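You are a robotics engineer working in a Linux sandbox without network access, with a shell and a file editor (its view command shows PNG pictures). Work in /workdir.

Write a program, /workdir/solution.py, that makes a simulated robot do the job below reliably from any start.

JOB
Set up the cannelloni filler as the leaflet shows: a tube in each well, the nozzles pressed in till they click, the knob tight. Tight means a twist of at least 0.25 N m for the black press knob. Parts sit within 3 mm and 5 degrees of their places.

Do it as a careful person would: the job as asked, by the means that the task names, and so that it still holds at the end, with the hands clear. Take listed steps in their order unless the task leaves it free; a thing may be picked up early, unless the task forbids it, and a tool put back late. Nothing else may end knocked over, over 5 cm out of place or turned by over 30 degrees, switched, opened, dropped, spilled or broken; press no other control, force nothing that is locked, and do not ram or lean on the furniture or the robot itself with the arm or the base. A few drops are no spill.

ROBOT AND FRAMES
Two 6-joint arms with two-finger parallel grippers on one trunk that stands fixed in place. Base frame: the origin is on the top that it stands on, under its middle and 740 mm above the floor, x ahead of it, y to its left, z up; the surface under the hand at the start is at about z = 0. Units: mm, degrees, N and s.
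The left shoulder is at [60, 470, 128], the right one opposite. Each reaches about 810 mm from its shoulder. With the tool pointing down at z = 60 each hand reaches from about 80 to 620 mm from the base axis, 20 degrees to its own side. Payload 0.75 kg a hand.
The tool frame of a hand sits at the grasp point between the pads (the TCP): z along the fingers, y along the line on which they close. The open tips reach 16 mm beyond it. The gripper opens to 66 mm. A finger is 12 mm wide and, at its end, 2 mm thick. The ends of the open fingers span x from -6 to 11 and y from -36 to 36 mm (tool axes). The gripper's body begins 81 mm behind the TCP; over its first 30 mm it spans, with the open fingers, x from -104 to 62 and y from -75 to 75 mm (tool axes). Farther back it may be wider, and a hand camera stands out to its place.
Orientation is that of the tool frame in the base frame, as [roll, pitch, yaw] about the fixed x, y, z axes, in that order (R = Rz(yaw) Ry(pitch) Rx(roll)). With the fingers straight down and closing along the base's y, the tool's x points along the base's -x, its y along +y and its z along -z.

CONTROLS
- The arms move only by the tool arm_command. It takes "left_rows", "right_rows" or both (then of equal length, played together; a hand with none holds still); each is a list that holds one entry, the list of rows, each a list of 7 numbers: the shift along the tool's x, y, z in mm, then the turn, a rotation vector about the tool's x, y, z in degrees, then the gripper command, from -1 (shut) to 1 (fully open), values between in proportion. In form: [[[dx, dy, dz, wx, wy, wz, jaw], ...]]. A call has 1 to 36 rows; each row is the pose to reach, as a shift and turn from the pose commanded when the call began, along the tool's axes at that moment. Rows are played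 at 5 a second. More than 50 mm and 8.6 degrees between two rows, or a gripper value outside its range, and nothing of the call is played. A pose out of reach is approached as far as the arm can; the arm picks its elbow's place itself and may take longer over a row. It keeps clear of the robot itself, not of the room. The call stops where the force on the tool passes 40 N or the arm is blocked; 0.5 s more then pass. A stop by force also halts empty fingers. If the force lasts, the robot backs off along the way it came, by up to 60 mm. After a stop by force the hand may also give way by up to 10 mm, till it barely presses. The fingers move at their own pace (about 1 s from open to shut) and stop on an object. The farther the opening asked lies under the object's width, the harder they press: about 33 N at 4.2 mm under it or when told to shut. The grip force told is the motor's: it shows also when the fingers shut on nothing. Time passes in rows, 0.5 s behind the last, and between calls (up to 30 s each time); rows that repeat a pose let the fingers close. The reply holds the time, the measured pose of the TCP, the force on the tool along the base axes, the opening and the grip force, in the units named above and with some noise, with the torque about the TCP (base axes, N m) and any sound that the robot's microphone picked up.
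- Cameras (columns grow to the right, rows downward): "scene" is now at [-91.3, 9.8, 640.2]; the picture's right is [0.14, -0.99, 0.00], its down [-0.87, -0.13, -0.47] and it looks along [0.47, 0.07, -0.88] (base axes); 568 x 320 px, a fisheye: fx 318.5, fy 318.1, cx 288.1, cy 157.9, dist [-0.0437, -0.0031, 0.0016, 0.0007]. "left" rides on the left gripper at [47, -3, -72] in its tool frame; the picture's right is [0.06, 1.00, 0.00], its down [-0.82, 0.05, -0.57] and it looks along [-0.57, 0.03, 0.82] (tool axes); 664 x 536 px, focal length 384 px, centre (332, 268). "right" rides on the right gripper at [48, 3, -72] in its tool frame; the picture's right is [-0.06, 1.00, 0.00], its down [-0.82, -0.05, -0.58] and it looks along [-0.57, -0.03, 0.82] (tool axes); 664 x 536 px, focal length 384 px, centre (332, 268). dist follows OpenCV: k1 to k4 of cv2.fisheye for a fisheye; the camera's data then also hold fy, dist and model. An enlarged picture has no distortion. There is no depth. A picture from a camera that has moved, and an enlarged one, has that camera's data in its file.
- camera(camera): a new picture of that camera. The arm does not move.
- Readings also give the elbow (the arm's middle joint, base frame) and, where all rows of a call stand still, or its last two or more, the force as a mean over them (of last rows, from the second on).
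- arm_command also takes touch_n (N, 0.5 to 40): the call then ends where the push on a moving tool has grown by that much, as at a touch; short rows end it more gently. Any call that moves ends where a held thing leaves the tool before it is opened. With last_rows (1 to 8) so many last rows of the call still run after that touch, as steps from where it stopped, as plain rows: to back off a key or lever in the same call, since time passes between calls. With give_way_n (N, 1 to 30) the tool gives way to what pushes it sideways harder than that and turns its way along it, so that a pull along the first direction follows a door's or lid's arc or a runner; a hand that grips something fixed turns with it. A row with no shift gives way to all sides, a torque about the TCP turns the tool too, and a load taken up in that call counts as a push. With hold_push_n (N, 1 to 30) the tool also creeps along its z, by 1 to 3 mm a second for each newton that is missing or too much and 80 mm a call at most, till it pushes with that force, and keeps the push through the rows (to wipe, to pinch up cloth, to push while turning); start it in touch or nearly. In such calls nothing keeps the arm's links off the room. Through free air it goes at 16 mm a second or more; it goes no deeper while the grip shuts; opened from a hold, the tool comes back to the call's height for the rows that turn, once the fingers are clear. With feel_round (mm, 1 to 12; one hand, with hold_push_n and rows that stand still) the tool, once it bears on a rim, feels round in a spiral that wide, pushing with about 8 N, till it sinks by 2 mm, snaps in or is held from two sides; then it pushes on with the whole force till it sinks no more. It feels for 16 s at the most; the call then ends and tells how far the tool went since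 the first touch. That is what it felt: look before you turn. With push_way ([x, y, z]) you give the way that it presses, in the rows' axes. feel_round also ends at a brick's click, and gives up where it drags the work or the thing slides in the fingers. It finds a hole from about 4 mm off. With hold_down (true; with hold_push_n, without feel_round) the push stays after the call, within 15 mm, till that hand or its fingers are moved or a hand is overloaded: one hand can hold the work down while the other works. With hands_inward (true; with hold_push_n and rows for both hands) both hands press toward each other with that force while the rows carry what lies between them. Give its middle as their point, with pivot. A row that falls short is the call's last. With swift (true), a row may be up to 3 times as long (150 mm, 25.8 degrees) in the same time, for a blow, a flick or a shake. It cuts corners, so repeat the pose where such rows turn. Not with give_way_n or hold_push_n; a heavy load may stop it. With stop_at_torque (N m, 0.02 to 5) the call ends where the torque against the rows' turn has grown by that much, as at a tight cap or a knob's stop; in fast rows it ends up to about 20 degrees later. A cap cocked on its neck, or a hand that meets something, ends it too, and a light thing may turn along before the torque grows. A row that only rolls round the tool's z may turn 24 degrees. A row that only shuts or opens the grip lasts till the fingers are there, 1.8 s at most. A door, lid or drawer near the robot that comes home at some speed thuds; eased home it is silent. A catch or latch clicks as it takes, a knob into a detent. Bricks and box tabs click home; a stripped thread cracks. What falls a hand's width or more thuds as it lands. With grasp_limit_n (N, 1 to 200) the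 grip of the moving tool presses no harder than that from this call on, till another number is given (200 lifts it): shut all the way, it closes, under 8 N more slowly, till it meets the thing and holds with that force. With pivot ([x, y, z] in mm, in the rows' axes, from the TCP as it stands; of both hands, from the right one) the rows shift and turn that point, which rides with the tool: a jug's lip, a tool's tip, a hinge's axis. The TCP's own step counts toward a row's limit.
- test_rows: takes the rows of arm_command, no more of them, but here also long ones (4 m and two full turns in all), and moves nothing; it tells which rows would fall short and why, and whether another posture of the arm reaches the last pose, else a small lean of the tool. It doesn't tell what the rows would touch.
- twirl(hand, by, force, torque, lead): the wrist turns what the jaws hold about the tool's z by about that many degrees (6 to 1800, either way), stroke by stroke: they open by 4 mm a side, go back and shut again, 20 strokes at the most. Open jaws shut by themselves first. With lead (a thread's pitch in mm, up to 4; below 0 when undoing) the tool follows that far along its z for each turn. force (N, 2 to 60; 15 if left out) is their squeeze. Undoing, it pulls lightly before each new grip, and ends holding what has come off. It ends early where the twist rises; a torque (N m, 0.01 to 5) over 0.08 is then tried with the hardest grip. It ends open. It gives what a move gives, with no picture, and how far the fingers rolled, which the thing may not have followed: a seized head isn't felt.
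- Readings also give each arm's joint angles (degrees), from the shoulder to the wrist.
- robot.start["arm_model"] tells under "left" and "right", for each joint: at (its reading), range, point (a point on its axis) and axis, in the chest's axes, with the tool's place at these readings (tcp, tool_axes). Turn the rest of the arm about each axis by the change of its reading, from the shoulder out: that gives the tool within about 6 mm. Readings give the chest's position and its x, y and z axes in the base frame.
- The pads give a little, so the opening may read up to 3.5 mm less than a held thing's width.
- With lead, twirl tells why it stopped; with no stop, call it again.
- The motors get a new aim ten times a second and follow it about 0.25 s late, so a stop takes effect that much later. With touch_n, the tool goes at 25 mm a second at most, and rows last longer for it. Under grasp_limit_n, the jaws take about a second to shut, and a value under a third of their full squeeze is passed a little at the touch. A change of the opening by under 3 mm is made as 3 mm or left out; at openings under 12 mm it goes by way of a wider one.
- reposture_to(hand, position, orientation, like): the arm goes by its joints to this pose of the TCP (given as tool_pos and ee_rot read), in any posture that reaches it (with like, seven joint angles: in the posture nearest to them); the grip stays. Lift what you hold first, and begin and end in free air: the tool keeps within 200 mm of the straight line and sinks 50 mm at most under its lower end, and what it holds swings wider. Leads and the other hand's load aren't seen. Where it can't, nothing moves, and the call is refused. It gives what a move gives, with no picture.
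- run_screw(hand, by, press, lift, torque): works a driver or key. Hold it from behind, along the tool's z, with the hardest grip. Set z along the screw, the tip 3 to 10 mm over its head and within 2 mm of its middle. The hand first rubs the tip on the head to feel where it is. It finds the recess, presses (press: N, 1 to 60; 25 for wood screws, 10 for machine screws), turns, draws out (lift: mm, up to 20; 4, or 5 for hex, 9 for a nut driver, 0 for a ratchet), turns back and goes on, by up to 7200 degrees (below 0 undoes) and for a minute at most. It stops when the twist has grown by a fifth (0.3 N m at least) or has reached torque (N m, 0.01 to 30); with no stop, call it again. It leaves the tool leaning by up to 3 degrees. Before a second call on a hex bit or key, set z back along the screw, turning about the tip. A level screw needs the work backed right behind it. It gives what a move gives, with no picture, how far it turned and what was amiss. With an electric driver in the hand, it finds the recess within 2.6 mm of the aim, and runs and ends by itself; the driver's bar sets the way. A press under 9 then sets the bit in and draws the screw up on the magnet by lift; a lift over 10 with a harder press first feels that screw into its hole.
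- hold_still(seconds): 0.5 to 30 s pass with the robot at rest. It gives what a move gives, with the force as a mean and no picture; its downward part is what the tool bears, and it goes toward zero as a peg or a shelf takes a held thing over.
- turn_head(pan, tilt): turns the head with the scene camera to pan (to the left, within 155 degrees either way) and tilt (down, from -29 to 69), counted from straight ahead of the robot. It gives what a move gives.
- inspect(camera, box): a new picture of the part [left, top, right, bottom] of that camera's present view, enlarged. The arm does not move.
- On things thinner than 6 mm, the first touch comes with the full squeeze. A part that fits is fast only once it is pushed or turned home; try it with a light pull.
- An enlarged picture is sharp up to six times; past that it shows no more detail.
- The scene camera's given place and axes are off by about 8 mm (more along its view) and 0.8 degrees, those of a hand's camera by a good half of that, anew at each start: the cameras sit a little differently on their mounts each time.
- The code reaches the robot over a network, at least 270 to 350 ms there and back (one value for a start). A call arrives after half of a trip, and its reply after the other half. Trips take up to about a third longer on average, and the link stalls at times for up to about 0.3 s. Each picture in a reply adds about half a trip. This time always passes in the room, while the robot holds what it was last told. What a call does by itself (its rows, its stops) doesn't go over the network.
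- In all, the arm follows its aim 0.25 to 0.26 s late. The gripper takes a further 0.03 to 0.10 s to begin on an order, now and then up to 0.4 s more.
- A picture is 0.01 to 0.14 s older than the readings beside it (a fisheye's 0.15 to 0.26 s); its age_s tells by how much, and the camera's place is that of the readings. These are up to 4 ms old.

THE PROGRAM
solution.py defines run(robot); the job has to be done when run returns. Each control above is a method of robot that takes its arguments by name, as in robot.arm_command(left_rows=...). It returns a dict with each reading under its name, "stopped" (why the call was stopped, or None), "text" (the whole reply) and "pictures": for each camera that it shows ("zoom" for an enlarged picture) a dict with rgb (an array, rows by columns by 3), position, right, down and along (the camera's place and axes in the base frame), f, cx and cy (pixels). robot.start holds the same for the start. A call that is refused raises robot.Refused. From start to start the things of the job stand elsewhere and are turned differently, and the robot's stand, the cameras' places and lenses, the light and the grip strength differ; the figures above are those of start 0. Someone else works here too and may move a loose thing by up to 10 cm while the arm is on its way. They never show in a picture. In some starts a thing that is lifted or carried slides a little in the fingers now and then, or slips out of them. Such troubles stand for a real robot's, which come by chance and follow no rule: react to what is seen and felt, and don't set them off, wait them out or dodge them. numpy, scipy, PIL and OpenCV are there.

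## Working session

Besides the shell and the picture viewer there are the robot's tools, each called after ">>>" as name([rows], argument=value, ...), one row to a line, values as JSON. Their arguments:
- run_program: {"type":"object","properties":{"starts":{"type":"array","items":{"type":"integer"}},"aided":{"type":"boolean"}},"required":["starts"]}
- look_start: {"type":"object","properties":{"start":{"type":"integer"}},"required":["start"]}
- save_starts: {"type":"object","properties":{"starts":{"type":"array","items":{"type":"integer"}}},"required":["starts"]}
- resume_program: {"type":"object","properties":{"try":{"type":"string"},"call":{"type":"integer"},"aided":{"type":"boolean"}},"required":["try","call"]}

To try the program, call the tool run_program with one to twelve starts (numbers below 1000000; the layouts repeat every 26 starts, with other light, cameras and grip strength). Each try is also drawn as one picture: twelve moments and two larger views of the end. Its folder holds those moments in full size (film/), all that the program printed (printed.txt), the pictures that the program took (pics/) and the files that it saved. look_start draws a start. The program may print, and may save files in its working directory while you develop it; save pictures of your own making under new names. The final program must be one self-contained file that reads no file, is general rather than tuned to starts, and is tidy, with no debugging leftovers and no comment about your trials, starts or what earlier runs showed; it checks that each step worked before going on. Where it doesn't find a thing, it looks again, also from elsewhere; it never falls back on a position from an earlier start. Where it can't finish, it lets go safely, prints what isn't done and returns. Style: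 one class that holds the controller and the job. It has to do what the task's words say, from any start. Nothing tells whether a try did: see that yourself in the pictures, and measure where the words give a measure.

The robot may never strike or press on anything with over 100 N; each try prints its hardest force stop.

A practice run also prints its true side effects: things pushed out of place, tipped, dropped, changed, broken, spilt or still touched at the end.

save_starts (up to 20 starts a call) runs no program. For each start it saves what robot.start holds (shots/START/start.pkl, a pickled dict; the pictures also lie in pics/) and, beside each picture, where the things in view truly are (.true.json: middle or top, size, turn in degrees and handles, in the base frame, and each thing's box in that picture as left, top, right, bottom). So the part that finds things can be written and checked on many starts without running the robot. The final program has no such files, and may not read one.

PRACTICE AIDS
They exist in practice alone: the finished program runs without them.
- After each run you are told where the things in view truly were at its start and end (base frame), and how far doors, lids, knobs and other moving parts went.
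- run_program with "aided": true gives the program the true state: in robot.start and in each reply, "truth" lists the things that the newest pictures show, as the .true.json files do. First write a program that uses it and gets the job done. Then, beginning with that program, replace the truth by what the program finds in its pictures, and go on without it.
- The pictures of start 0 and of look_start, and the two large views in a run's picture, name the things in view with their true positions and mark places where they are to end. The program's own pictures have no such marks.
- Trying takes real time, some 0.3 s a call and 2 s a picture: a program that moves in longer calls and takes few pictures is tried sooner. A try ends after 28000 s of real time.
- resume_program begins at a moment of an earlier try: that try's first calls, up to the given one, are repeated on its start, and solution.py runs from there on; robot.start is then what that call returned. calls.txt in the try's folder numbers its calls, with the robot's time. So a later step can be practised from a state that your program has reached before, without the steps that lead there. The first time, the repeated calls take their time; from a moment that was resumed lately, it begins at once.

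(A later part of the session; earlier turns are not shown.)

```bash
cd /workdir && wc -l src/*.py && cat src/5_job.py
```

```text
  305 src/1_geometry.py
  204 src/2_vision.py
  312 src/3_arm.py
  245 src/4_see.py
  585 src/5_job.py
 1651 total

    # ---- Planning how to take a part and where to put it.

    def the(self, kind):
        return next(thing for thing in self.things if thing.kind == kind)

    def seats(self, kind):
        """The places of a kind of part, in the base's frame."""
        return [shift(x, y, PARTS[kind].seat) for x, y in (six(WELL_CIRCLE) if SHAPES[kind].count == 6 else [(0, 0)])]

    def slots(self, kind):
        """The thing that the kind of part is fitted to, and the free places in its frame."""
        anchor = self.the(PARTS[kind].on)
        places = shift(z=-PARTS[anchor.kind].seat if anchor.kind in PARTS else 0) @ self.seats(kind)
        taken = [thing.pose[:2, 3] for thing in self.things if thing.kind == kind and thing.placed]
        return anchor, [place for place in places if all(norm((anchor.pose @ place)[:2, 3] - spot) > 20 for spot in taken)]

    def grips(self, kind, tilts):
        """Poses of the tool in the part's frame, by lean and by azimuth, and a cost for each lean."""
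        part = PARTS[kind]
        sides = (1, -1) if part.aside else (1,)
        leans = [shift(0, side * part.aside, part.height) @ turn(Y, 180 + tilt) @ shift(*-PAD) for tilt in tilts for side in sides]
        return turn(Z, AZIMUTHS) @ np.array(leans)[:, None], np.repeat(0.3 * np.arange(len(tilts)), len(sides))[:, None]

    def effort(self, arm, stages, opening, leeway):
        """A cost for going through the stages, each an array of tool poses: infinite where the arm can't."""
        q = self.solve(arm, np.array(stages))
        margin, dread = joint_margin(q - arm.offset).min(0), self.dread(arm, stages[0])
        room = np.where((margin > -leeway) & (dread < 2.2), 30.0, -np.inf)
        for stage in q:
            free = room > 2 - leeway
            if free.any():
                room[free] = np.minimum(room[free], self.clearance(arm, stage[free], opening)[0])
        cost = 10 / room.clip(2, 12) + 6 / (margin.clip(0) + 3) + (2 - room).clip(0) + (-margin).clip(0) + 3 * dread
        return np.where(room > 2 - leeway, cost, np.inf)

    def dread(self, arm, tools):
        """About how many setbacks the arm has had with its tool in such a pose."""
        count = np.zeros(tools.shape[:-2])
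        for snag in [pose for which, pose in self.snags if which is arm]:
            alike = np.exp(((tools[..., :3, :3] * snag[:3, :3]).sum((-1, -2)) - 3) / 0.2)
            count += alike * (norm(tools[..., :2, 3] - snag[:2, 3], axis=-1) < 40)
        return count

    def pick_effort(self, arm, kind, tools, leeway=0.0):
        part = PARTS[kind]
        stages = [tools @ shift(z=-back) for back in (0, STANDOFF / 2, STANDOFF)] + [shift(z=25) @ tools]
        return self.effort(arm, stages, part.width + part.slack, leeway) + 6 * abs(tools[..., Z, Y])

    def place_effort(self, arm, kind, tools, leeway=0.0):
        part = PARTS[kind]
        heights = np.linspace(0, self.hover(kind), 2 + int(self.hover(kind) / 35))
        stages = [shift(z=height) @ tools for height in heights] + [tools @ shift(z=-28)]
        return self.effort(arm, stages, part.width + 9, leeway)

    def hover(self, kind):
        """How high over its seat a part is held for the last look."""
        return (ROD_TOP + 10 if kind == 'barrel' else PARTS[kind].entry + 14) - PARTS[kind].seat

    def stances(self, kind, pose):
        """The poses that a part may be taken to have: some can go in with either end up."""
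        if kind in ('tube', 'sleeve', 'barrel') and tilt_of(pose) > 45:
            middle = shift(*SHAPES[kind].middle)
            return [pose, pose @ middle @ turn(Y, 180) @ inverse(middle)]
        return [pose]

    def placements(self, kind):
        """For each arm and free place: the cost of each grip for putting the part there. Awkward places come first."""
        anchor, slots = self.slots(kind)
        grips, penalty = self.grips(kind, PARTS[kind].tilts)
        period = 6 if kind == 'disc' else 1
        options = []
        for slot in slots:
            costs = [self.place_effort(arm, kind, anchor.pose @ slot @ grips) + penalty for arm in self.arms]
            costs = [np.tile(cost.reshape(len(cost), -1, period).min(1), len(AZIMUTHS) // period) for cost in costs]
            ease = sum(np.isfinite(cost).any(1).sum() for cost in costs)
            options += [Record(arm=arm, slot=slot, cost=cost + 0.5 * ease) for arm, cost in zip(self.arms, costs)]
        return options

    def direct_plans(self, kind, pose, placements):
        """The ways to take a part at the pose straight to a place, each the best of its sort."""
        grips = self.grips(kind, PARTS[kind].tilts)[0]
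        plans = []
        for stance in self.stances(kind, pose):
            for arm in self.arms:
                wanted = [option for option in placements if option.arm is arm and np.isfinite(option.cost).any()]
                picks = self.pick_effort(arm, kind, stance @ grips) if wanted else None
                for option in wanted:
                    cost = picks + option.cost
                    best = np.unravel_index(cost.argmin(), cost.shape)
                    if np.isfinite(cost[best]):
                        plans.append(Record(cost=cost[best], arm=arm, stance=stance, grip=grips[best], leeway=0.0, slot=option.slot))
        return plans

    def free_spots(self, kind, thing):
        """Poses in which the part could be laid on the table, the roomiest within both arms' reach first."""
        shape = SHAPES[kind]
        spots = np.stack(np.meshgrid(np.arange(110, 480, 30.0), np.arange(-390, 400, 30.0), [5.0]), -1).reshape(-1, 3)
        others = [(other.shape, other.pose) for other in self.things if other is not thing] + self.robot_parts([])
        room = np.min([distance(other, apply(inverse(pose), spots)) for other, pose in others], 0) - norm(shape.skin[:, :2], axis=1).max()
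        merit = room.clip(None, 70) - 0.15 * np.max([norm(spots - shoulder(hand), axis=1) for hand in SIDE], 0)
        chosen = []
        for i in np.argsort(-merit):
            if room[i] > 25 and all(norm(spots[i] - spots[j]) > 55 for j in chosen):
                chosen.append(i)
        yaws = np.arange(0, 360, 45) if shape.rests[0][0] else [0]
        return [shift(*spots[i, :2]) @ resting(shape, shape.rests[0], yaw) for i in chosen[:14] for yaw in yaws]

    def relay_picks(self, thing, leeway=0.0):
        """The costs of all grips that would serve to move a part, for each arm and stance that has one."""
        kind = thing.kind
        grips, penalty = self.grips(kind, RELAY_TILTS if tilt_of(thing.pose) > 45 else PARTS[kind].tilts + (20, 0))
        picks = [Record(arm=arm, stance=stance, grips=grips, leeway=leeway,
                        cost=self.pick_effort(arm, kind, stance @ grips, leeway) + penalty / 3)
                 for arm in self.arms for stance in self.stances(kind, thing.pose)]
        return [pick for pick in picks if np.isfinite(pick.cost).any()]

    def relay_plan(self, thing, picks, placements):
        """A way to lay the part where, and so that, it can then be taken straight to a place."""
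        kind, home = thing.kind, thing.pose
        plans = []
        for spot in self.free_spots(kind, thing) if picks else []:
            thing.pose = spot
            onward = min((plan.cost for plan in self.direct_plans(kind, spot, placements)), default=np.inf)
            for pick in picks if np.isfinite(onward) else []:
                cost = pick.cost + self.pick_effort(pick.arm, kind, spot @ pick.grips).min(1, keepdims=True) + onward
                best = np.unravel_index(cost.argmin(), cost.shape)
                if np.isfinite(cost[best]):
                    plans.append(Record(cost=cost[best], arm=pick.arm, stance=pick.stance, grip=pick.grips[best],
                                        leeway=pick.leeway, thing=thing, slot=None, spot=spot))
            if len(plans) >= 6:
                break
        thing.pose = home
        return cheapest(plans)

    def early_plan(self, kind):
        """A way to move a later part out of a corner that the growing filler would close."""
        present, plans = self.things, []
        for later in STEPS[STEPS.index(kind) + 1:]:
            built = [Record(kind=earlier, shape=SHAPES[earlier], pose=self.base.pose @ seat, placed=True)
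                     for earlier in STEPS[:STEPS.index(later)] for seat in self.seats(earlier)]
            for thing in self.loose(later):
                near = norm(thing.pose[:2, 3] - self.base.pose[:2, 3]) < 190 + thing.shape.radius
                picks = self.relay_picks(thing) if near else []
                if picks:
                    self.things = built + present
                    now, then = (min((pick.cost.min() for pick in some), default=np.inf) for some in (picks, self.relay_picks(thing)))
                    if then > now + 2.5:
                        plans.append(self.relay_plan(thing, picks, self.placements(later)))
                    self.things = present
        return cheapest(plans)

    def plan(self, kind):
        """The best way to get on with a kind of part: straight to a place, else by way of the table, else with less room."""
        placements, loose = self.placements(kind), self.loose(kind)
        plan = cheapest(Record(thing=thing, **vars(plan)) for thing in loose for plan in self.direct_plans(kind, thing.pose, placements))
        for leeway in (0, 2.5, 5):
            plan = plan or cheapest(self.relay_plan(thing, self.relay_picks(thing, leeway), placements) for thing in loose)
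        return plan

    # ---- Taking a part.

    def look_round(self, arm, thing):
        """Measures a part and its neighbours from close by."""
        view = self.hand_view(arm)
        middle = apply(thing.pose, thing.shape.middle)
        fit = self.refit(view, thing, 5)
        if fit.share < 0.62 or fit.count < 35:
            self.forget(thing)
            self.mirages.append((thing.kind, middle))
            self.discover([view], [thing.kind], (middle[:2, None] + [-110, 110]).ravel())
            raise RuntimeError('the %s is not where it was' % thing.kind)
        thing.pose = fit.pose
        for other in [other for kind in STEPS for other in self.loose(kind) if other is not thing]:
            if norm(other.pose[:3, 3] - middle) < 160 + other.shape.radius and self.shown(view, other) > 0.7:
                fit = self.refit(view, other, 4)
                if fit.share > 0.75 and fit.count > 40:
                    other.pose = fit.pose

    def pick(self, plan):
        arm, thing, part = plan.arm, plan.thing, PARTS[plan.thing.kind]
        self.travel(arm, self.solve(arm, plan.stance @ plan.grip @ shift(z=-STANDOFF)), part.width + part.slack)
        believed = thing.pose
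        self.look_round(arm, thing)
        stance = thing.pose @ inverse(believed) @ plan.stance
        if tilt_of(stance) < 45 and thing.kind != 'disc':
            stance = stance @ turn(Z, -untwist(inverse(plan.stance) @ stance)[5])
        spins = np.array([0, -4, 4, -8, 8, -14, 14, -20, 20] if thing.kind != 'disc' else [0, -3, 3])
        grips = turn(Z, spins) @ plan.grip
        cost = self.pick_effort(arm, thing.kind, stance @ grips, plan.leeway + 1.5) + 0.03 * abs(spins)
        if not np.isfinite(cost.min()):
            return False
        grip = grips[cost.argmin()]
        tool = stance @ grip
        self.trim(arm)
        if norm(apply(inverse(tool) @ self.tool(arm), PAD)[:2] - PAD[:2]) > 25:
            self.cross(arm, self.solve(arm, tool @ shift(z=-STANDOFF)))
        self.glide(arm, tool @ shift(z=-26))
        self.trim(arm)
        self.glide(arm, tool, 8.0)
        if norm(apply(self.tool(arm), PAD) - apply(tool, PAD)) > 7:
            raise RuntimeError('something is in the way of the fingers')
        self.settle(arm, PAD, apply(tool, PAD), 0.9, 1.3)
        self.set_jaws(arm, 0.0, grasp_limit_n=part.force)
        if not self.holds(arm, thing):
            raise RuntimeError('the fingers missed the %s' % thing.kind)
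        arm.held, arm.grip = thing, inverse(stance) @ self.tool(arm)
        arm.grip = arm.grip @ shift(y=apply(inverse(arm.grip), apply(grip, PAD))[Y])
        self.lift(arm)
        self.measure_grip(arm, self.hand_view(arm))
        return True

    def lift(self, arm):
        """Raises the held part straight up, off the table or out of the filler."""
        thing = arm.held
        foot = apply(inverse(self.base.pose) @ self.tool(arm), inverse(arm.grip)[:3, 3])
        height = 25.0
        if norm(foot[:2]) < 80 and foot[Z] > 8:
            height = max(PARTS[thing.kind].seat + self.hover(thing.kind) - foot[Z], 3)
        self.glide(arm, shift(z=height) @ self.tool(arm, arm.goal), 8.0)

    # ---- Putting a part down.

    def measure_grip(self, arm, view):
        """Finds how the held part sits in the fingers."""
        thing, tool = arm.held, self.tool(arm)
        view, pads = self.without(view, thing), tool @ shift(*PAD)
        fit = refine(view, thing.shape, thing.pose, pads, [1.2, 0.5, 1.2, 0.5, 0.6, 0.5], reaches=(5, 4, 3, 3, 2, 2))
        for sigma, blur, tries in (([2.5, 0.7, 2.5, 1.5, 4, 1.5], 1.2, 2500), ([7, 1, 9, 4, 12, 4], 2.0, 8000)):
            if fit.share < 0.75:
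                fit = max(fit, locate(view, thing.shape, thing.pose, pads, sigma, blur, tries), key=lambda fit: fit.share)
        if fit.share > 0.5:
            thing.pose, arm.grip = fit.pose, inverse(fit.pose) @ tool
        return fit.share > 0.5

    def measure_anchor(self, view, anchor):
        """The pose of a part of the filler as this arm in this posture sees it."""
        if anchor.kind == 'disc':
            return self.measure_disc(view)
        view = self.without(view, anchor)
        if anchor is self.base:
            fit = refine(view, anchor.shape, anchor.pose, anchor.pose, [0.8, 0.8, 0.6, 0.15, 0.15, 0.2])
        else:
            fit = locate(view, anchor.shape, anchor.pose, anchor.pose, [1.2, 1.2, 0.8, 0.15, 0.15, 3], blur=1.5, tries=1200)
        return fit.pose if fit.share > 0.6 and fit.count > 40 else anchor.pose

    def measure_disc(self, view, rim=True):
        """As measure_anchor. The disc has play on its rod, so its turn is taken up for good."""
        disc, nozzles = self.the('disc'), [thing for thing in self.things if thing.kind == 'nozzle' and thing.placed]
        holes = apply(disc.pose, np.c_[six(WELL_CIRCLE), np.zeros(6)])
        shape = nozzle_disc([norm(holes - nozzle.pose[:3, 3], axis=1).argmin() for nozzle in nozzles], rim)
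        fit = locate(self.without(view, disc, *nozzles), shape, disc.pose, disc.pose, [1.2, 1.2, 1, 0.2, 0.2, 3], blur=1.5, tries=1200)
        if fit.share < 0.6 or fit.count < 40:
            return disc.pose
        disc.pose = disc.pose @ turn(Z, fit.change[5])
        return fit.pose

    def skew(self, disc):
        """By how much a pose of the disc is turned from where its holes lie over the wells."""
< truncated lines 267-272 >
...thing.kind]
        anchor, hover = self.slots(kind)[0], self.hover(kind)
        spins = turn(Z, np.arange(0, 360, 60 if kind == 'disc' else 5.0))
        slot = self.best_spin(arm, anchor.pose, slot @ spins)
        self.travel(arm, self.solve(arm, shift(z=hover) @ anchor.pose @ slot @ arm.grip, 17))
        self.sounds = ''
        for attempt in range(6):
            view = self.hand_view(arm)
            self.measure_grip(arm, view)
            seen = self.measure_anchor(view, anchor)
            seat = shift(*apply(turn(Z, 100 * attempt), [0.5 * attempt * (attempt > 1), 0, 0])) @ seen @ slot
            gate = shift(z=part.entry - part.seat + 5) @ seat
            self.trim(arm)
            self.glide(arm, gate @ arm.grip, 10.0)
            self.settle(arm, inverse(arm.grip)[:3, 3], gate[:3, 3], 0.7, 2.8)
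            if kind == 'nozzle':
                done = self.press(arm, seat, seen @ turn(Z, -self.skew(seen)) @ slot)
            else:
                done = self.lower(arm, seat) and self.is_down(arm, seat)
            if done:
                break
            self.glide(arm, shift(z=hover) @ seat @ arm.grip, 10.0)
        else:
            raise RuntimeError('the %s does not go in' % kind)
        if kind == 'barrel':
            self.square(arm)
        self.let_go(arm)
        self.check(arm, thing, seen @ slot, anchor, slot)

    def best_spin(self, arm, frame, places):
        cost = self.place_effort(arm, arm.held.kind, frame @ places @ arm.grip, 5.0)
        if not np.isfinite(cost.min()):
            raise RuntimeError('the %s cannot be put in as it is held' % arm.held.kind)
        return places[cost.argmin()]

    def lower(self, arm, seat):
        """Lowers the held part from the gate to its seat, and tells whether it got there."""
        kind, part = arm.held.kind, PARTS[arm.held.kind]
        foot, depth = inverse(arm.grip)[:3, 3], part.entry - part.seat
        for k, height in enumerate(np.linspace(depth - 8, -1.5, 2 + int(depth / 45))):
            if k == 0 or depth < 20:
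                self.nudge(arm, foot, seat[:3, 3] + [0, 0, height])
            else:
                self.glide(arm, shift(z=height) @ seat @ arm.grip, 6.0)
            limit = seat[Z, 3] + height + (10 if k else 4.5)
            if kind == 'barrel' and k == 0 or part.entry == ROD_TOP and apply(self.tool(arm), foot)[Z] > limit:
                self.wiggle(arm, foot)
            if apply(self.tool(arm), foot)[Z] > limit:
                return False
        return True

    def is_down(self, arm, seat):
        self.measure_grip(arm, self.hand_view(arm))
        return arm.held.pose[Z, 3] - seat[Z, 3] < 4.5

    def press(self, arm, seat, true_seat):
        """Pushes the held nozzle home till it clicks, and leaves it over its tube: the disc turns with it."""
        if not self.lower(arm, seat):
            return False
        foot, rest, aside = inverse(arm.grip)[:3, 3], arm.order, 0.0
        round_ = np.cross([0, 0, 1], seat[:3, 3] - self.base.pose[:3, 3]) / WELL_CIRCLE
        for force in (7, 12, 16, 20, 23, 26, 28, 29):
            if 'snap' in self.sounds:
                break
            aside = np.clip(aside + 1.2 * round_ @ (true_seat[:3, 3] - apply(self.tool(arm), foot)), -7, 7)
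            self.push(arm, foot, aside * round_ - [0, 0, force], rest)
        self.push(arm, foot, np.zeros(3), rest)
        if 'snap' not in self.sounds:
            return False
        for _ in range(4):
            self.trim(arm)
            place = apply(self.tool(arm), foot)
            error = round_ @ (true_seat[:3, 3] - place)
            if abs(error) < 0.9:
                break
            self.nudge(arm, foot, place + error * round_)
        return True

    def square(self, arm):
        """Turns the disc by the held, seated barrel till its nozzles stand over the wells."""
        for _ in range(5):
            disc = self.measure_disc(self.hand_view(arm), rim=False)
            if abs(self.skew(disc)) < 1.1:
                break
            self.trim(arm)
            self.glide(arm, disc @ turn(Z, -self.skew(disc)) @ shift(z=-1) @ inverse(disc) @ self.tool(arm), 3.0)

    def let_go(self, arm, back=STANDOFF):
        thing = arm.held
        thing.pose, arm.held = self.tool(arm) @ inverse(arm.grip), None
        self.set_jaws(arm, PARTS[thing.kind].width + 9)
        self.glide(arm, self.tool(arm, arm.goal) @ shift(z=-back), 10.0)

    def check(self, arm, thing, seat, anchor, slot):
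        """Looks whether a part that was let go sits in its place. The barrel has to be seen whole for that."""
        limits = [4.5, 4, 4]
        if thing.kind == 'barrel':
            options = self.viewpoints(arm, apply(seat, thing.shape.middle), (190, 220, 250), 20)
            self.travel(arm, options[norm(options - arm.goal, axis=1).argmin()], FULL_OPENING)
        view = self.hand_view(arm)
        if thing.kind == 'barrel':
            seat, limits = self.measure_disc(view, rim=False) @ slot, [3, 2.6, 2]
        fit = locate(self.without(view, thing), thing.shape, seat, seat, [1.5, 1.5, 2.5, 1, 1, 2], blur=1.2)
        if fit.share < 0.7:
            wider = locate(self.without(view, thing), thing.shape, seat, seat, [5, 5, 8, 8, 8, 5], blur=2.0, tries=8000)
            fit = max(fit, wider, key=lambda fit: fit.share)
        errors = np.array([norm(fit.change[:2]), abs(fit.change[Z]), norm(fit.change[3:5])])
        thing.pose = fit.pose
        square = thing.kind != 'barrel' or abs(self.skew(seat)) < 2.5
        thing.placed = thing.kind == 'nozzle' or bool(fit.share > 0.5 and (errors < limits).all() and square)
        if not thing.placed:
            if fit.share < 0.6:
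                self.forget(thing)
            raise RuntimeError('the %s is not in its place' % thing.kind)
        if thing.kind == 'nozzle':
            self.measure_anchor(view, anchor)
        thing.pose = anchor.pose @ slot @ turn(Z, fit.change[5])

    def lay(self, arm, spots):
        """Sets the held part down on the table, at the handiest of the spots."""
        thing = arm.held
        places = (np.array(spots)[:, None] @ turn(Z, AZIMUTHS)).reshape(-1, 4, 4)
        cost = self.pick_effort(arm, thing.kind, places @ arm.grip, 4.0)
        if not np.isfinite(cost.min()):
            raise RuntimeError('the %s cannot be set down as it is held' % thing.kind)
        spot = places[cost.argmin()]
        self.travel(arm, self.solve(arm, shift(z=25) @ spot @ arm.grip))
        self.measure_grip(arm, self.hand_view(arm))
        middle, target = apply(inverse(arm.grip), thing.shape.middle), apply(spot, thing.shape.middle)
        self.trim(arm)
        self.glide(arm, shift(z=7) @ spot @ arm.grip, 8.0)
        self.trim(arm)
        self.nudge(arm, middle, target - [0, 0, 1])
        self.let_go(arm)
        thing.pose = shift(*(apply(thing.pose, thing.shape.middle) - target)[:2]) @ spot

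    # ---- Tightening the knob.

    def over_knob(self, arm, knob):
        """The tool's pose round the knob with the wrist wound back, and as nearly along the rod as the arm reaches."""
        point = apply(knob.pose, [0, 0, PARTS['knob'].height])
        x, y, _ = point - shoulder(arm.hand)
        leans = turn(Z, np.degrees(np.arctan2(y, x))) @ turn(Y, 180 - np.arange(0, 6, 0.25))
        q = self.solve(arm, shift(*point) @ leans @ shift(*-AXLE))
        q[:, 5] = arm.offset[5] - SIDE[arm.hand] * STROKE / 2
        return self.tool(arm, q[np.argmax(joint_margin(q - arm.offset) > 0)])

    def roll(self, arm, angle, step, **options):
        """Turns the tool about its axis, clockwise as seen from behind, by about step degrees a row."""
        change = SIDE[arm.hand] * angle * np.eye(6)[5]
        arm.goal = arm.goal + change
        self.send(arm, arm.order + np.linspace(0, 1, 2 + int(abs(angle) / step))[1:, None] * change, **options)

    def measure_knob(self, arm, knob):
        view = self.without(self.hand_view(arm), knob, self.base)
        fits = [locate(view, knob.shape, knob.pose @ turn(Z, spin), knob.pose, [1.2, 1.2, 1.5, 0.4, 0.4, 5], blur=1.2, tries=600)
                for spin in (0, 15, 30)]
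        fit = max(fits, key=lambda fit: fit.merit)
        if fit.share < 0.45:
            raise RuntimeError('the knob is not to be seen on the rod')
        knob.pose = shift(*fit.pose[:3, 3]) @ turn(Z, untwist(fit.pose)[5])

    def torque(self, arm):
        return self.reply[arm.hand + '_wrist_torque'][Z]

    def wound(self, arm):
        """How far the wrist is turned clockwise from its middle."""
        return SIDE[arm.hand] * self.reading(arm)[5]

    def snug(self, arm):
        """Turns the knob on in small steps while it resists, and tells whether it came tight."""
        self.set_jaws(arm, 0.0, grasp_limit_n=200)
        for step in range(20):
            self.roll(arm, 3.5, 2)
            if self.torque(arm) > KNOB_TWIST:
                return True
            if step > 2 and self.torque(arm) < 0.14 or self.wound(arm) > 160:
                break
        return False

    def stroke(self, arm):
        """Grips the knob, turns it through the wrist's range and lets go. Tells whether it came tight."""
        self.set_jaws(arm, 0.0, grasp_limit_n=12)
        if not self.holds(arm, self.the('knob')):
            raise RuntimeError('the fingers missed the knob')
        self.nudge(arm, AXLE, apply(self.tool(arm, arm.goal), AXLE) - [0, 0, 1])
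        tight = False
        for _ in range(8):
            if tight or self.wound(arm) > STROKE / 2 - 8:
                break
            self.roll(arm, min(STROKE / 2 - self.wound(arm), STROKE / 2), 7, stop_at_torque=0.14)
            tight = bool(self.reply['stopped'] or self.torque(arm) > 0.18) and self.snug(arm)
        self.relax(arm)
        self.set_jaws(arm, PARTS['knob'].width + PARTS['knob'].slack)
        return tight

    def tighten(self):
        """Runs the knob down the rod, stroke by stroke, till it is tight on the piston."""
        knob, part = self.the('knob'), PARTS['knob']
        arm = min(self.arms, key=lambda arm: norm(shoulder(arm.hand) - knob.pose[:3, 3]))
        self.travel(arm, self.solve(arm, self.over_knob(arm, knob) @ shift(x=-30, z=-15)), part.width + part.slack)
        for _ in range(14):
            self.measure_knob(arm, knob)
            tool = self.over_knob(arm, knob)
            error = apply(tool, AXLE) - apply(self.tool(arm), AXLE)
            if norm(error[:2]) > 1.8 or abs(error[Z]) > 3.5 or tilt_of(inverse(tool) @ self.tool(arm)) > 1.5:
                self.glide(arm, tool, 8.0)
                self.settle(arm, AXLE, apply(tool, AXLE), 1.5, 4.0)
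            self.relax(arm)
            tight = self.stroke(arm)
            if tight:
                break
            for angle in [-STROKE / 4 - self.wound(arm) / 2] * 2:
                self.roll(arm, angle, 20)
        self.measure_knob(arm, knob)
        self.follow(arm, self.raised(arm, arm.goal, 35), 10.0)
        self.tight = tight and knob.pose[Z, 3] < KNOB_DOWN + 3
        if not self.tight:
            raise RuntimeError('the knob does not come down tight')

    # ---- The steps.

    def remaining(self, kind):
        return SHAPES[kind].count - sum(thing.kind == kind and thing.placed for thing in self.things)

    def advance(self, kind):
        """Brings one part to its place, or to where it can be taken better."""
        if not self.loose(kind):
            self.search([kind])
        plan = self.early_plan(kind) or self.plan(kind)
        if not plan:
            self.snags = []
            raise RuntimeError('no way to take a %s' % kind)
        if self.pick(plan):
            if plan.slot is None:
                self.lay(plan.arm, [plan.spot])
            else:
                self.put(plan.arm, plan.slot)

    def back_off(self, arm):
        """Relieves an arm and draws it out of a tight spot."""
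        if arm.held and not self.holds(arm, arm.held):
            self.forget(arm.held)
            arm.held = None
        arm.goal, arm.bias = self.joints(arm), np.zeros(6)
        if arm.held:
            self.lift(arm)
        elif self.clearance(arm, arm.goal[None], self.width(arm))[0][0] < 15:
            if self.width(arm) > 2 and arm.opening < self.width(arm) + 4:
                self.set_jaws(arm, min(self.width(arm) + 9, FULL_OPENING))
            self.glide(arm, self.tool(arm) @ shift(z=-STANDOFF), 10.0)

    def empty_hand(self, arm):
        self.back_off(arm)
        if arm.held:
            self.lay(arm, self.free_spots(arm.held.kind, arm.held))

    def set_down(self, arm):
        """Lowers the held part onto whatever lies under it, and lets go."""
        for _ in range(30):
            target = shift(z=-10) @ self.tool(arm, arm.goal)
            self.glide(arm, target, 4.0)
            if self.tool(arm)[Z, 3] > target[Z, 3] + 6:
                break
        self.let_go(arm)

    def recover(self):
        """Empties the hands after a setback and looks over the table again."""
        self.snags += [(arm, self.tool(arm)) for arm in self.arms if not self.parked(arm)]
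        for arm in self.arms:
            self.empty_hand(arm)
        if self.ready:
            self.survey()

    def to_do(self):
        """The steps that aren't done yet, in their order."""
        return ['preparing'] * (not self.ready) + [kind for kind in STEPS if self.remaining(kind)] + ['tightening'] * (not self.tight)

    def attempt(self, action, *arguments):
        """Tells whether an action went through without a setback."""
        try:
            action(*arguments)
        except (RuntimeError, self.robot.Refused) as setback:
            print('Setback: %s.' % setback)
            return False
        return True

    def take(self, step):
        if step == 'preparing':
            self.prepare()
        elif step == 'tightening':
            self.tighten()
        else:
            self.advance(step)

    def finish(self):
        """Leaves both hands open, empty and clear of the work."""
        for arm in self.arms:
            if arm.held and not self.attempt(self.empty_hand, arm):
                self.attempt(self.set_down, arm)
            for _ in range(2):
                if self.attempt(self.park, arm):
                    break
                self.attempt(self.back_off, arm)

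    def work(self):
        tries, setbacks, upset = Counter(), Counter(), False
        while self.to_do():
            step = self.to_do()[0]
            if setbacks[step] > 9 or tries[step] > 40:
                break
            upset = not ((not upset or self.attempt(self.recover)) and self.attempt(self.take, step))
            tries[step] += 1
            setbacks[step] += upset
        self.finish()
        left = ['%d %s' % (self.remaining(step), step) if step in STEPS else step for step in self.to_do()]
        print('Not done: %s.' % ', '.join(left) if left else 'The filler is set up.')


def run(robot):
    Filler(robot).work()
```

```bash
cd /workdir && cat src/4_see.py
```

```text
    # ---- Looking.

    def add(self, kind, pose):
        self.things.append(Record(kind=kind, shape=SHAPES[kind], pose=pose, placed=False))
        return self.things[-1]

    def count(self, kind):
        return sum(thing.kind == kind for thing in self.things)

    def without(self, view, *left_out):
        """The view with all known things but these as what may hide something."""
        others = [(thing.shape, thing.pose) for thing in self.things if not any(thing is out for out in left_out)]
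        return Record(**{**vars(view), 'blockers': view.blockers + others})

    def hand_view(self, arm):
        picture = self.robot.camera(camera=arm.hand)['pictures'][arm.hand]
        tool = self.tool(arm)
        if arm.held:
            arm.held.pose = tool @ inverse(arm.grip)
        others = [other for other in self.arms if other is not arm]
        return make_view(picture, tool @ arm.mount, [(fingers(self.width(arm)), tool)] + self.robot_parts(others))

    def head_views(self):
        """The whole table in three enlarged pictures of the head camera, with both arms out of the way."""
        for arm in self.arms:
            self.park(arm)
        if abs(np.array(self.reply['head pan, tilt']) - [0, 62]).max() > 1:
            self.reply = self.robot.turn_head(pan=0, tilt=62)
        views = []
        for left in (30, 154, 278):
            picture = self.robot.inspect(camera='scene', box=[left, 30, left + 260, 290])['pictures']['zoom']
            pose = shift(*picture['position'])
            pose[:3, :3] = np.c_[picture['right'], picture['down'], picture['along']]
            views.append(make_view(picture, self.head_error @ pose, self.robot_parts(self.arms)))
        return views

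    def overlaps(self, shape, pose):
        for other, where in [(thing.shape, thing.pose) for thing in self.things] + self.robot_parts([]):
            between = inverse(where) @ pose
            if norm(apply(between, shape.centre) - other.centre) < shape.radius + other.radius:
                inner, outer = (s.centre + 0.75 * (s.skin - s.centre) for s in (shape, other))
                if min(distance(other, apply(between, inner)).min(), distance(shape, apply(inverse(between), outer)).min()) < -0.5:
                    return True
                if norm(apply(between, shape.middle) - other.middle) < 18:
                    return True
        return False

    def discover(self, views, kinds, area=None, fallen=False):
        """Adds the things of these kinds that the views show and that aren't known yet."""
        for kind in kinds:
            shape = SHAPES[kind]
            rests = shape.rests[1:] if fallen else shape.rests[:1]
            if self.count(kind) == shape.count or not rests:
                continue
            fits = []
            for view in views:
                view = self.without(view)
                view.colours = {shape.colour: unexplained(view, shape)}
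                yaws = np.arange(-9, 10, 3) if kind == 'leaflet' else None
                fits += sightings(view, shape, rests, self.table if area is None else area, yaws)
            for fit in sorted(fits, key=lambda fit: -fit.quality):
                middle = apply(fit.pose, shape.middle)
                mirage = len(views) > 1 and any(kind == what and norm(middle - where) < 10 for what, where in self.mirages)
                if fit.quality > convincing(shape) and self.count(kind) < shape.count and not (mirage or self.overlaps(shape, fit.pose)):
                    self.add(kind, fit.pose)

    def measure_table(self, views):
        """Takes the table's extent from its colour."""
        spots = np.stack(np.meshgrid(np.arange(-60, 1000, 10.0), np.arange(-900, 900, 10.0), [0.0]), -1)[:, :, 0]
        green = np.any([has_colour(view, 'green', spots) for view in views], 0)
        xs, ys = spots[0, green.sum(0) > 15, X], spots[green.sum(1) > 15, 0, Y]
        if len(xs) > 40 and len(ys) > 60:
            self.table = np.array([xs.min(), xs.max(), ys.min(), ys.max()])

    def refit(self, view, thing, spread):
        """Fits a thing that lies on the table, about spread mm from where it is thought to be."""
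        view = self.without(view, thing)
        fit = locate(view, thing.shape, thing.pose, shift(*apply(thing.pose, thing.shape.middle)),
                     [spread, spread, 1.0, 0.4, 0.4, 2 * spread], blur=spread / 3, tries=1200)
        fit.quality = quality(view, thing.shape, fit)
        return fit

    def shown(self, view, thing):
        """The share of a thing that the view should show."""
        return in_sight(self.without(view, thing), apply(thing.pose, thing.shape.marks)).mean()

    def survey(self, views=None):
        """Forgets the loose parts that are no longer where they were, and finds all that the head camera shows."""
        views = views or self.head_views()
        for thing in [thing for kind in STEPS for thing in self.loose(kind)]:
            telling = [view for view in views if self.shown(view, thing) > 0.6]
            fits = (self.refit(view, thing, 3) for view in telling)
            if telling and not any(fit.quality > convincing(thing.shape) and norm(fit.change[:2]) < 10 for fit in fits):
                self.forget(thing)
        kinds = ('disc', 'piston', 'barrel', 'tube', 'sleeve', 'nozzle', 'knob')
        self.discover(views, kinds)
        self.discover(views, kinds, fallen=True)
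        return views

    def forget(self, thing):
        self.things = [other for other in self.things if other is not thing]

    def viewpoints(self, arm, point, ranges, gap):
        """Joint angles from which the hand camera has the point in the free upper part of its picture."""
        azimuth, tilt, lean, away = (v.ravel() for v in np.meshgrid(AZIMUTHS[::2], (5, 20, 35), (-20, 0, 20), ranges))
        tools = turn(Z, azimuth) @ turn(Y, 180 + tilt) @ turn(X, lean)
        seen = apply(tools @ arm.mount, [0, 0, 0]) + away[:, None] * ((tools @ arm.mount)[:, :3, :3] @ [0, -0.37, 0.93])
        q = self.solve(arm, shift(*(point - seen).T) @ tools)
        q = q[joint_margin(q - arm.offset) > 4]
        gaps, heights = self.clearance(arm, q, FULL_OPENING)
        return q[(gaps > gap) & (heights > 115)]

    def search(self, kinds, views=None):
        """Looks for missing parts: with the head camera, then with the hands where that one can't see."""
        views = self.survey(views)
        spots = np.stack(np.meshgrid(np.arange(*self.table[:2], 15), np.arange(*self.table[2:], 15), [10.0]), -1).reshape(-1, 3)
        for shape, pose in [(thing.shape, thing.pose) for thing in self.things] + self.robot_parts([]):
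            spots = spots[distance(shape, apply(inverse(pose), spots)) > 8]
        spots = spots[(spots[:, X] > 0) & (np.min([norm(spots - shoulder(hand), axis=1) for hand in SIDE], 0) < 720)]
        doubt = np.where(np.any([in_sight(self.without(view), spots) for view in views], 0), 0.01, 1.0)
        doubt /= 1 + (norm(spots - self.base.pose[:3, 3], axis=1) / 200) ** 2
        for _ in range(14):
            if all(self.count(kind) == SHAPES[kind].count for kind in kinds):
                return
            best = spots[np.argmax([doubt[norm(spots - spot, axis=1) < 70].sum() for spot in spots])]
            options = [(arm, q) for arm in self.arms for q in self.viewpoints(arm, best, (220, 300), 20)]
            if options:
                arm, q = max(options, key=lambda option: self.prospect(*option, spots, doubt))
                self.travel(arm, q, FULL_OPENING)
                view = self.hand_view(arm)
                self.discover([view], STEPS)
                self.discover([view], STEPS, fallen=True)
                doubt[in_sight(self.without(view), spots)] *= 0.02
            doubt[norm(spots - best, axis=1) < 40] *= 0.1
        self.mirages = []

    def prospect(self, arm, q, spots, doubt):
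        """How much doubt about the spots a picture from these joint angles would settle."""
        tool = self.tool(arm, q)
        view = Record(pose=tool @ arm.mount, f=384, centre=np.array([332, 268]), rgb=np.empty((330, 664, 0)), blockers=[])
        likely = np.argsort(-doubt)[:120]
        return doubt[likely][in_sight(self.without(view), spots[likely])].sum()

    def loose(self, kind):
        return [thing for thing in self.things if thing.kind == kind and not thing.placed]

    # ---- Calibration.

    def note(self, arm, view, fit, of_base):
        """Keeps a measured pose of the base or of the fingers for the calibration."""
        floor = np.diag(1 / np.square([0.4, 0.4, 0.5, 0.15, 0.15, 0.15]))
        values, vectors = np.linalg.eigh(floor - floor @ np.linalg.solve(floor + fit.information, floor))
        self.evidence.append(Record(arm=arm, reading=self.reading(arm), seen=inverse(view.pose) @ fit.pose, of_base=of_base,
                                    weight=(vectors * np.sqrt(values.clip(0))).T))

    def calibrate(self):
        """Fits the base's place and each arm's joint offsets, stand and camera mount to the evidence."""
        groups = [(arm, [e for e in self.evidence if e.arm is arm]) for arm in self.arms]
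        groups = [(arm, group) for arm, group in groups if group]
        prior = np.r_[20, 20, 5, np.tile([1, 0.8, 0.8, 3, 3, 3, 1, 1, 1, 3, 2, 4.3, 0.4, 0.4, 0.4], 2)]
        first = self.first_base

        def adopt(x):
            self.base.pose = shift(*x[:2]) @ first @ turn(Z, x[2])
            for arm, values in zip(self.arms, x[3:].reshape(2, 15)):
                arm.offset, arm.stand, arm.mount = values[:6], values[6:9], CAMERA_MOUNT[arm.hand] @ twist(values[9:])

        def misfit(x):
            adopt(x)
            errors = []
            for arm, group in groups:
                base = inverse(self.tool(arm, np.array([e.reading for e in group]) + arm.offset)) @ self.base.pose
                wanted = inverse(arm.mount) @ np.where([[[e.of_base]] for e in group], base, np.eye(4))
                gaps = untwist(inverse(np.array([e.seen for e in group])) @ wanted)
                errors.append((np.array([e.weight for e in group]) @ gaps[..., None])[..., 0])
            return np.vstack(errors)

        before = [arm.offset.copy() for arm in self.arms]
        x, trust = np.zeros(33), 1.0
        for _ in range(7 if groups else 0):
            errors = misfit(x)
            slopes = np.array([(trust * (misfit(x + 0.01 * unit) - errors)).ravel() / 0.01 for unit in np.eye(33)])
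            x -= np.linalg.solve(slopes @ slopes.T + np.diag(prior ** -2), slopes @ (trust * errors).ravel() + x / prior ** 2)
            trust = (1 + (norm(misfit(x), axis=1, keepdims=True) / 6) ** 2) ** -0.5
        adopt(x)
        for arm, offset in zip(self.arms, before):
            arm.goal = arm.goal + arm.offset - offset

    def calibrate_arm(self, arm):
        """Looks at the base from several postures; the first pictures also show where the fingers are."""
        options = self.viewpoints(arm, apply(self.base.pose, [0, 0, 20]), (230, 300), 28)
        spread = options * [1, 1, 0.7, 1, 1.3, 0.5]
        chosen = [np.argmin(norm(spread - spread.mean(0), axis=1))]
        while len(chosen) < 10:
            chosen.append(np.argmax(norm(spread[:, None] - spread[chosen], axis=2).min(1)))
        chosen[1:6] = sorted(chosen[1:6], key=lambda i: options[i, 5])
        good, finger_views = 0, 0
        for q in options[chosen]:
            self.travel(arm, q, FULL_OPENING)
            view = self.hand_view(arm)
            fit = locate(self.without(view, self.base), self.base.shape, self.base.pose, view.pose,
                         np.array([9, 9, 9, 3, 3, 5]) * (1 if good < 3 else 0.5), blur=4.0, tries=6000)
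            if fit.share > 0.78 and fit.count > 150:
                self.note(arm, view, fit, True)
                good += 1
            if finger_views < 3:
                view.blockers = []
                fit = locate(view, fingers(self.width(arm)), self.tool(arm), view.pose, [3, 2, 4, 0.4, 0.4, 0.4], blur=0.8)
                if fit.share > 0.75:
                    self.note(arm, view, fit, False)
                    finger_views += 1
            self.calibrate()
            if good == 6:
                return
        if good < 4:
            raise RuntimeError('the %s camera does not make out the base' % arm.hand)

    def prepare(self):
        """Gets the arms out of the way, finds everything on the table and calibrates arms and cameras."""
        for arm in self.arms:
            self.follow(arm, [arm.goal - [0, 18, 0, 0, 0, 0], PARKED], 42.0)
            self.restate_order(arm)
        for _ in range(3):
            views = self.head_views()
            self.measure_table(views)
            self.discover(views, ('base', 'leaflet', 'block'))
            if self.count('base'):
                break
        else:
            raise RuntimeError("the filler's base is not in sight")
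        self.base = self.the('base')
        self.first_base = shift(*self.base.pose[:2, 3]) @ turn(Z, untwist(self.base.pose)[5])
        self.survey(views)
        for arm in self.arms:
            self.calibrate_arm(arm)
        fits = [locate(view, self.base.shape, self.base.pose, view.pose, [8, 8, 12, 0.8, 0.8, 0.8], blur=3.0) for view in views]
        self.head_error = self.base.pose @ inverse(max(fits, key=lambda fit: fit.merit).pose)
        for view in views:
            view.pose = self.head_error @ view.pose
        self.things = [self.base]
        self.measure_table(views)
        self.discover(views, ('leaflet', 'block'))
        self.search(STEPS, views)
        self.ready = True
```

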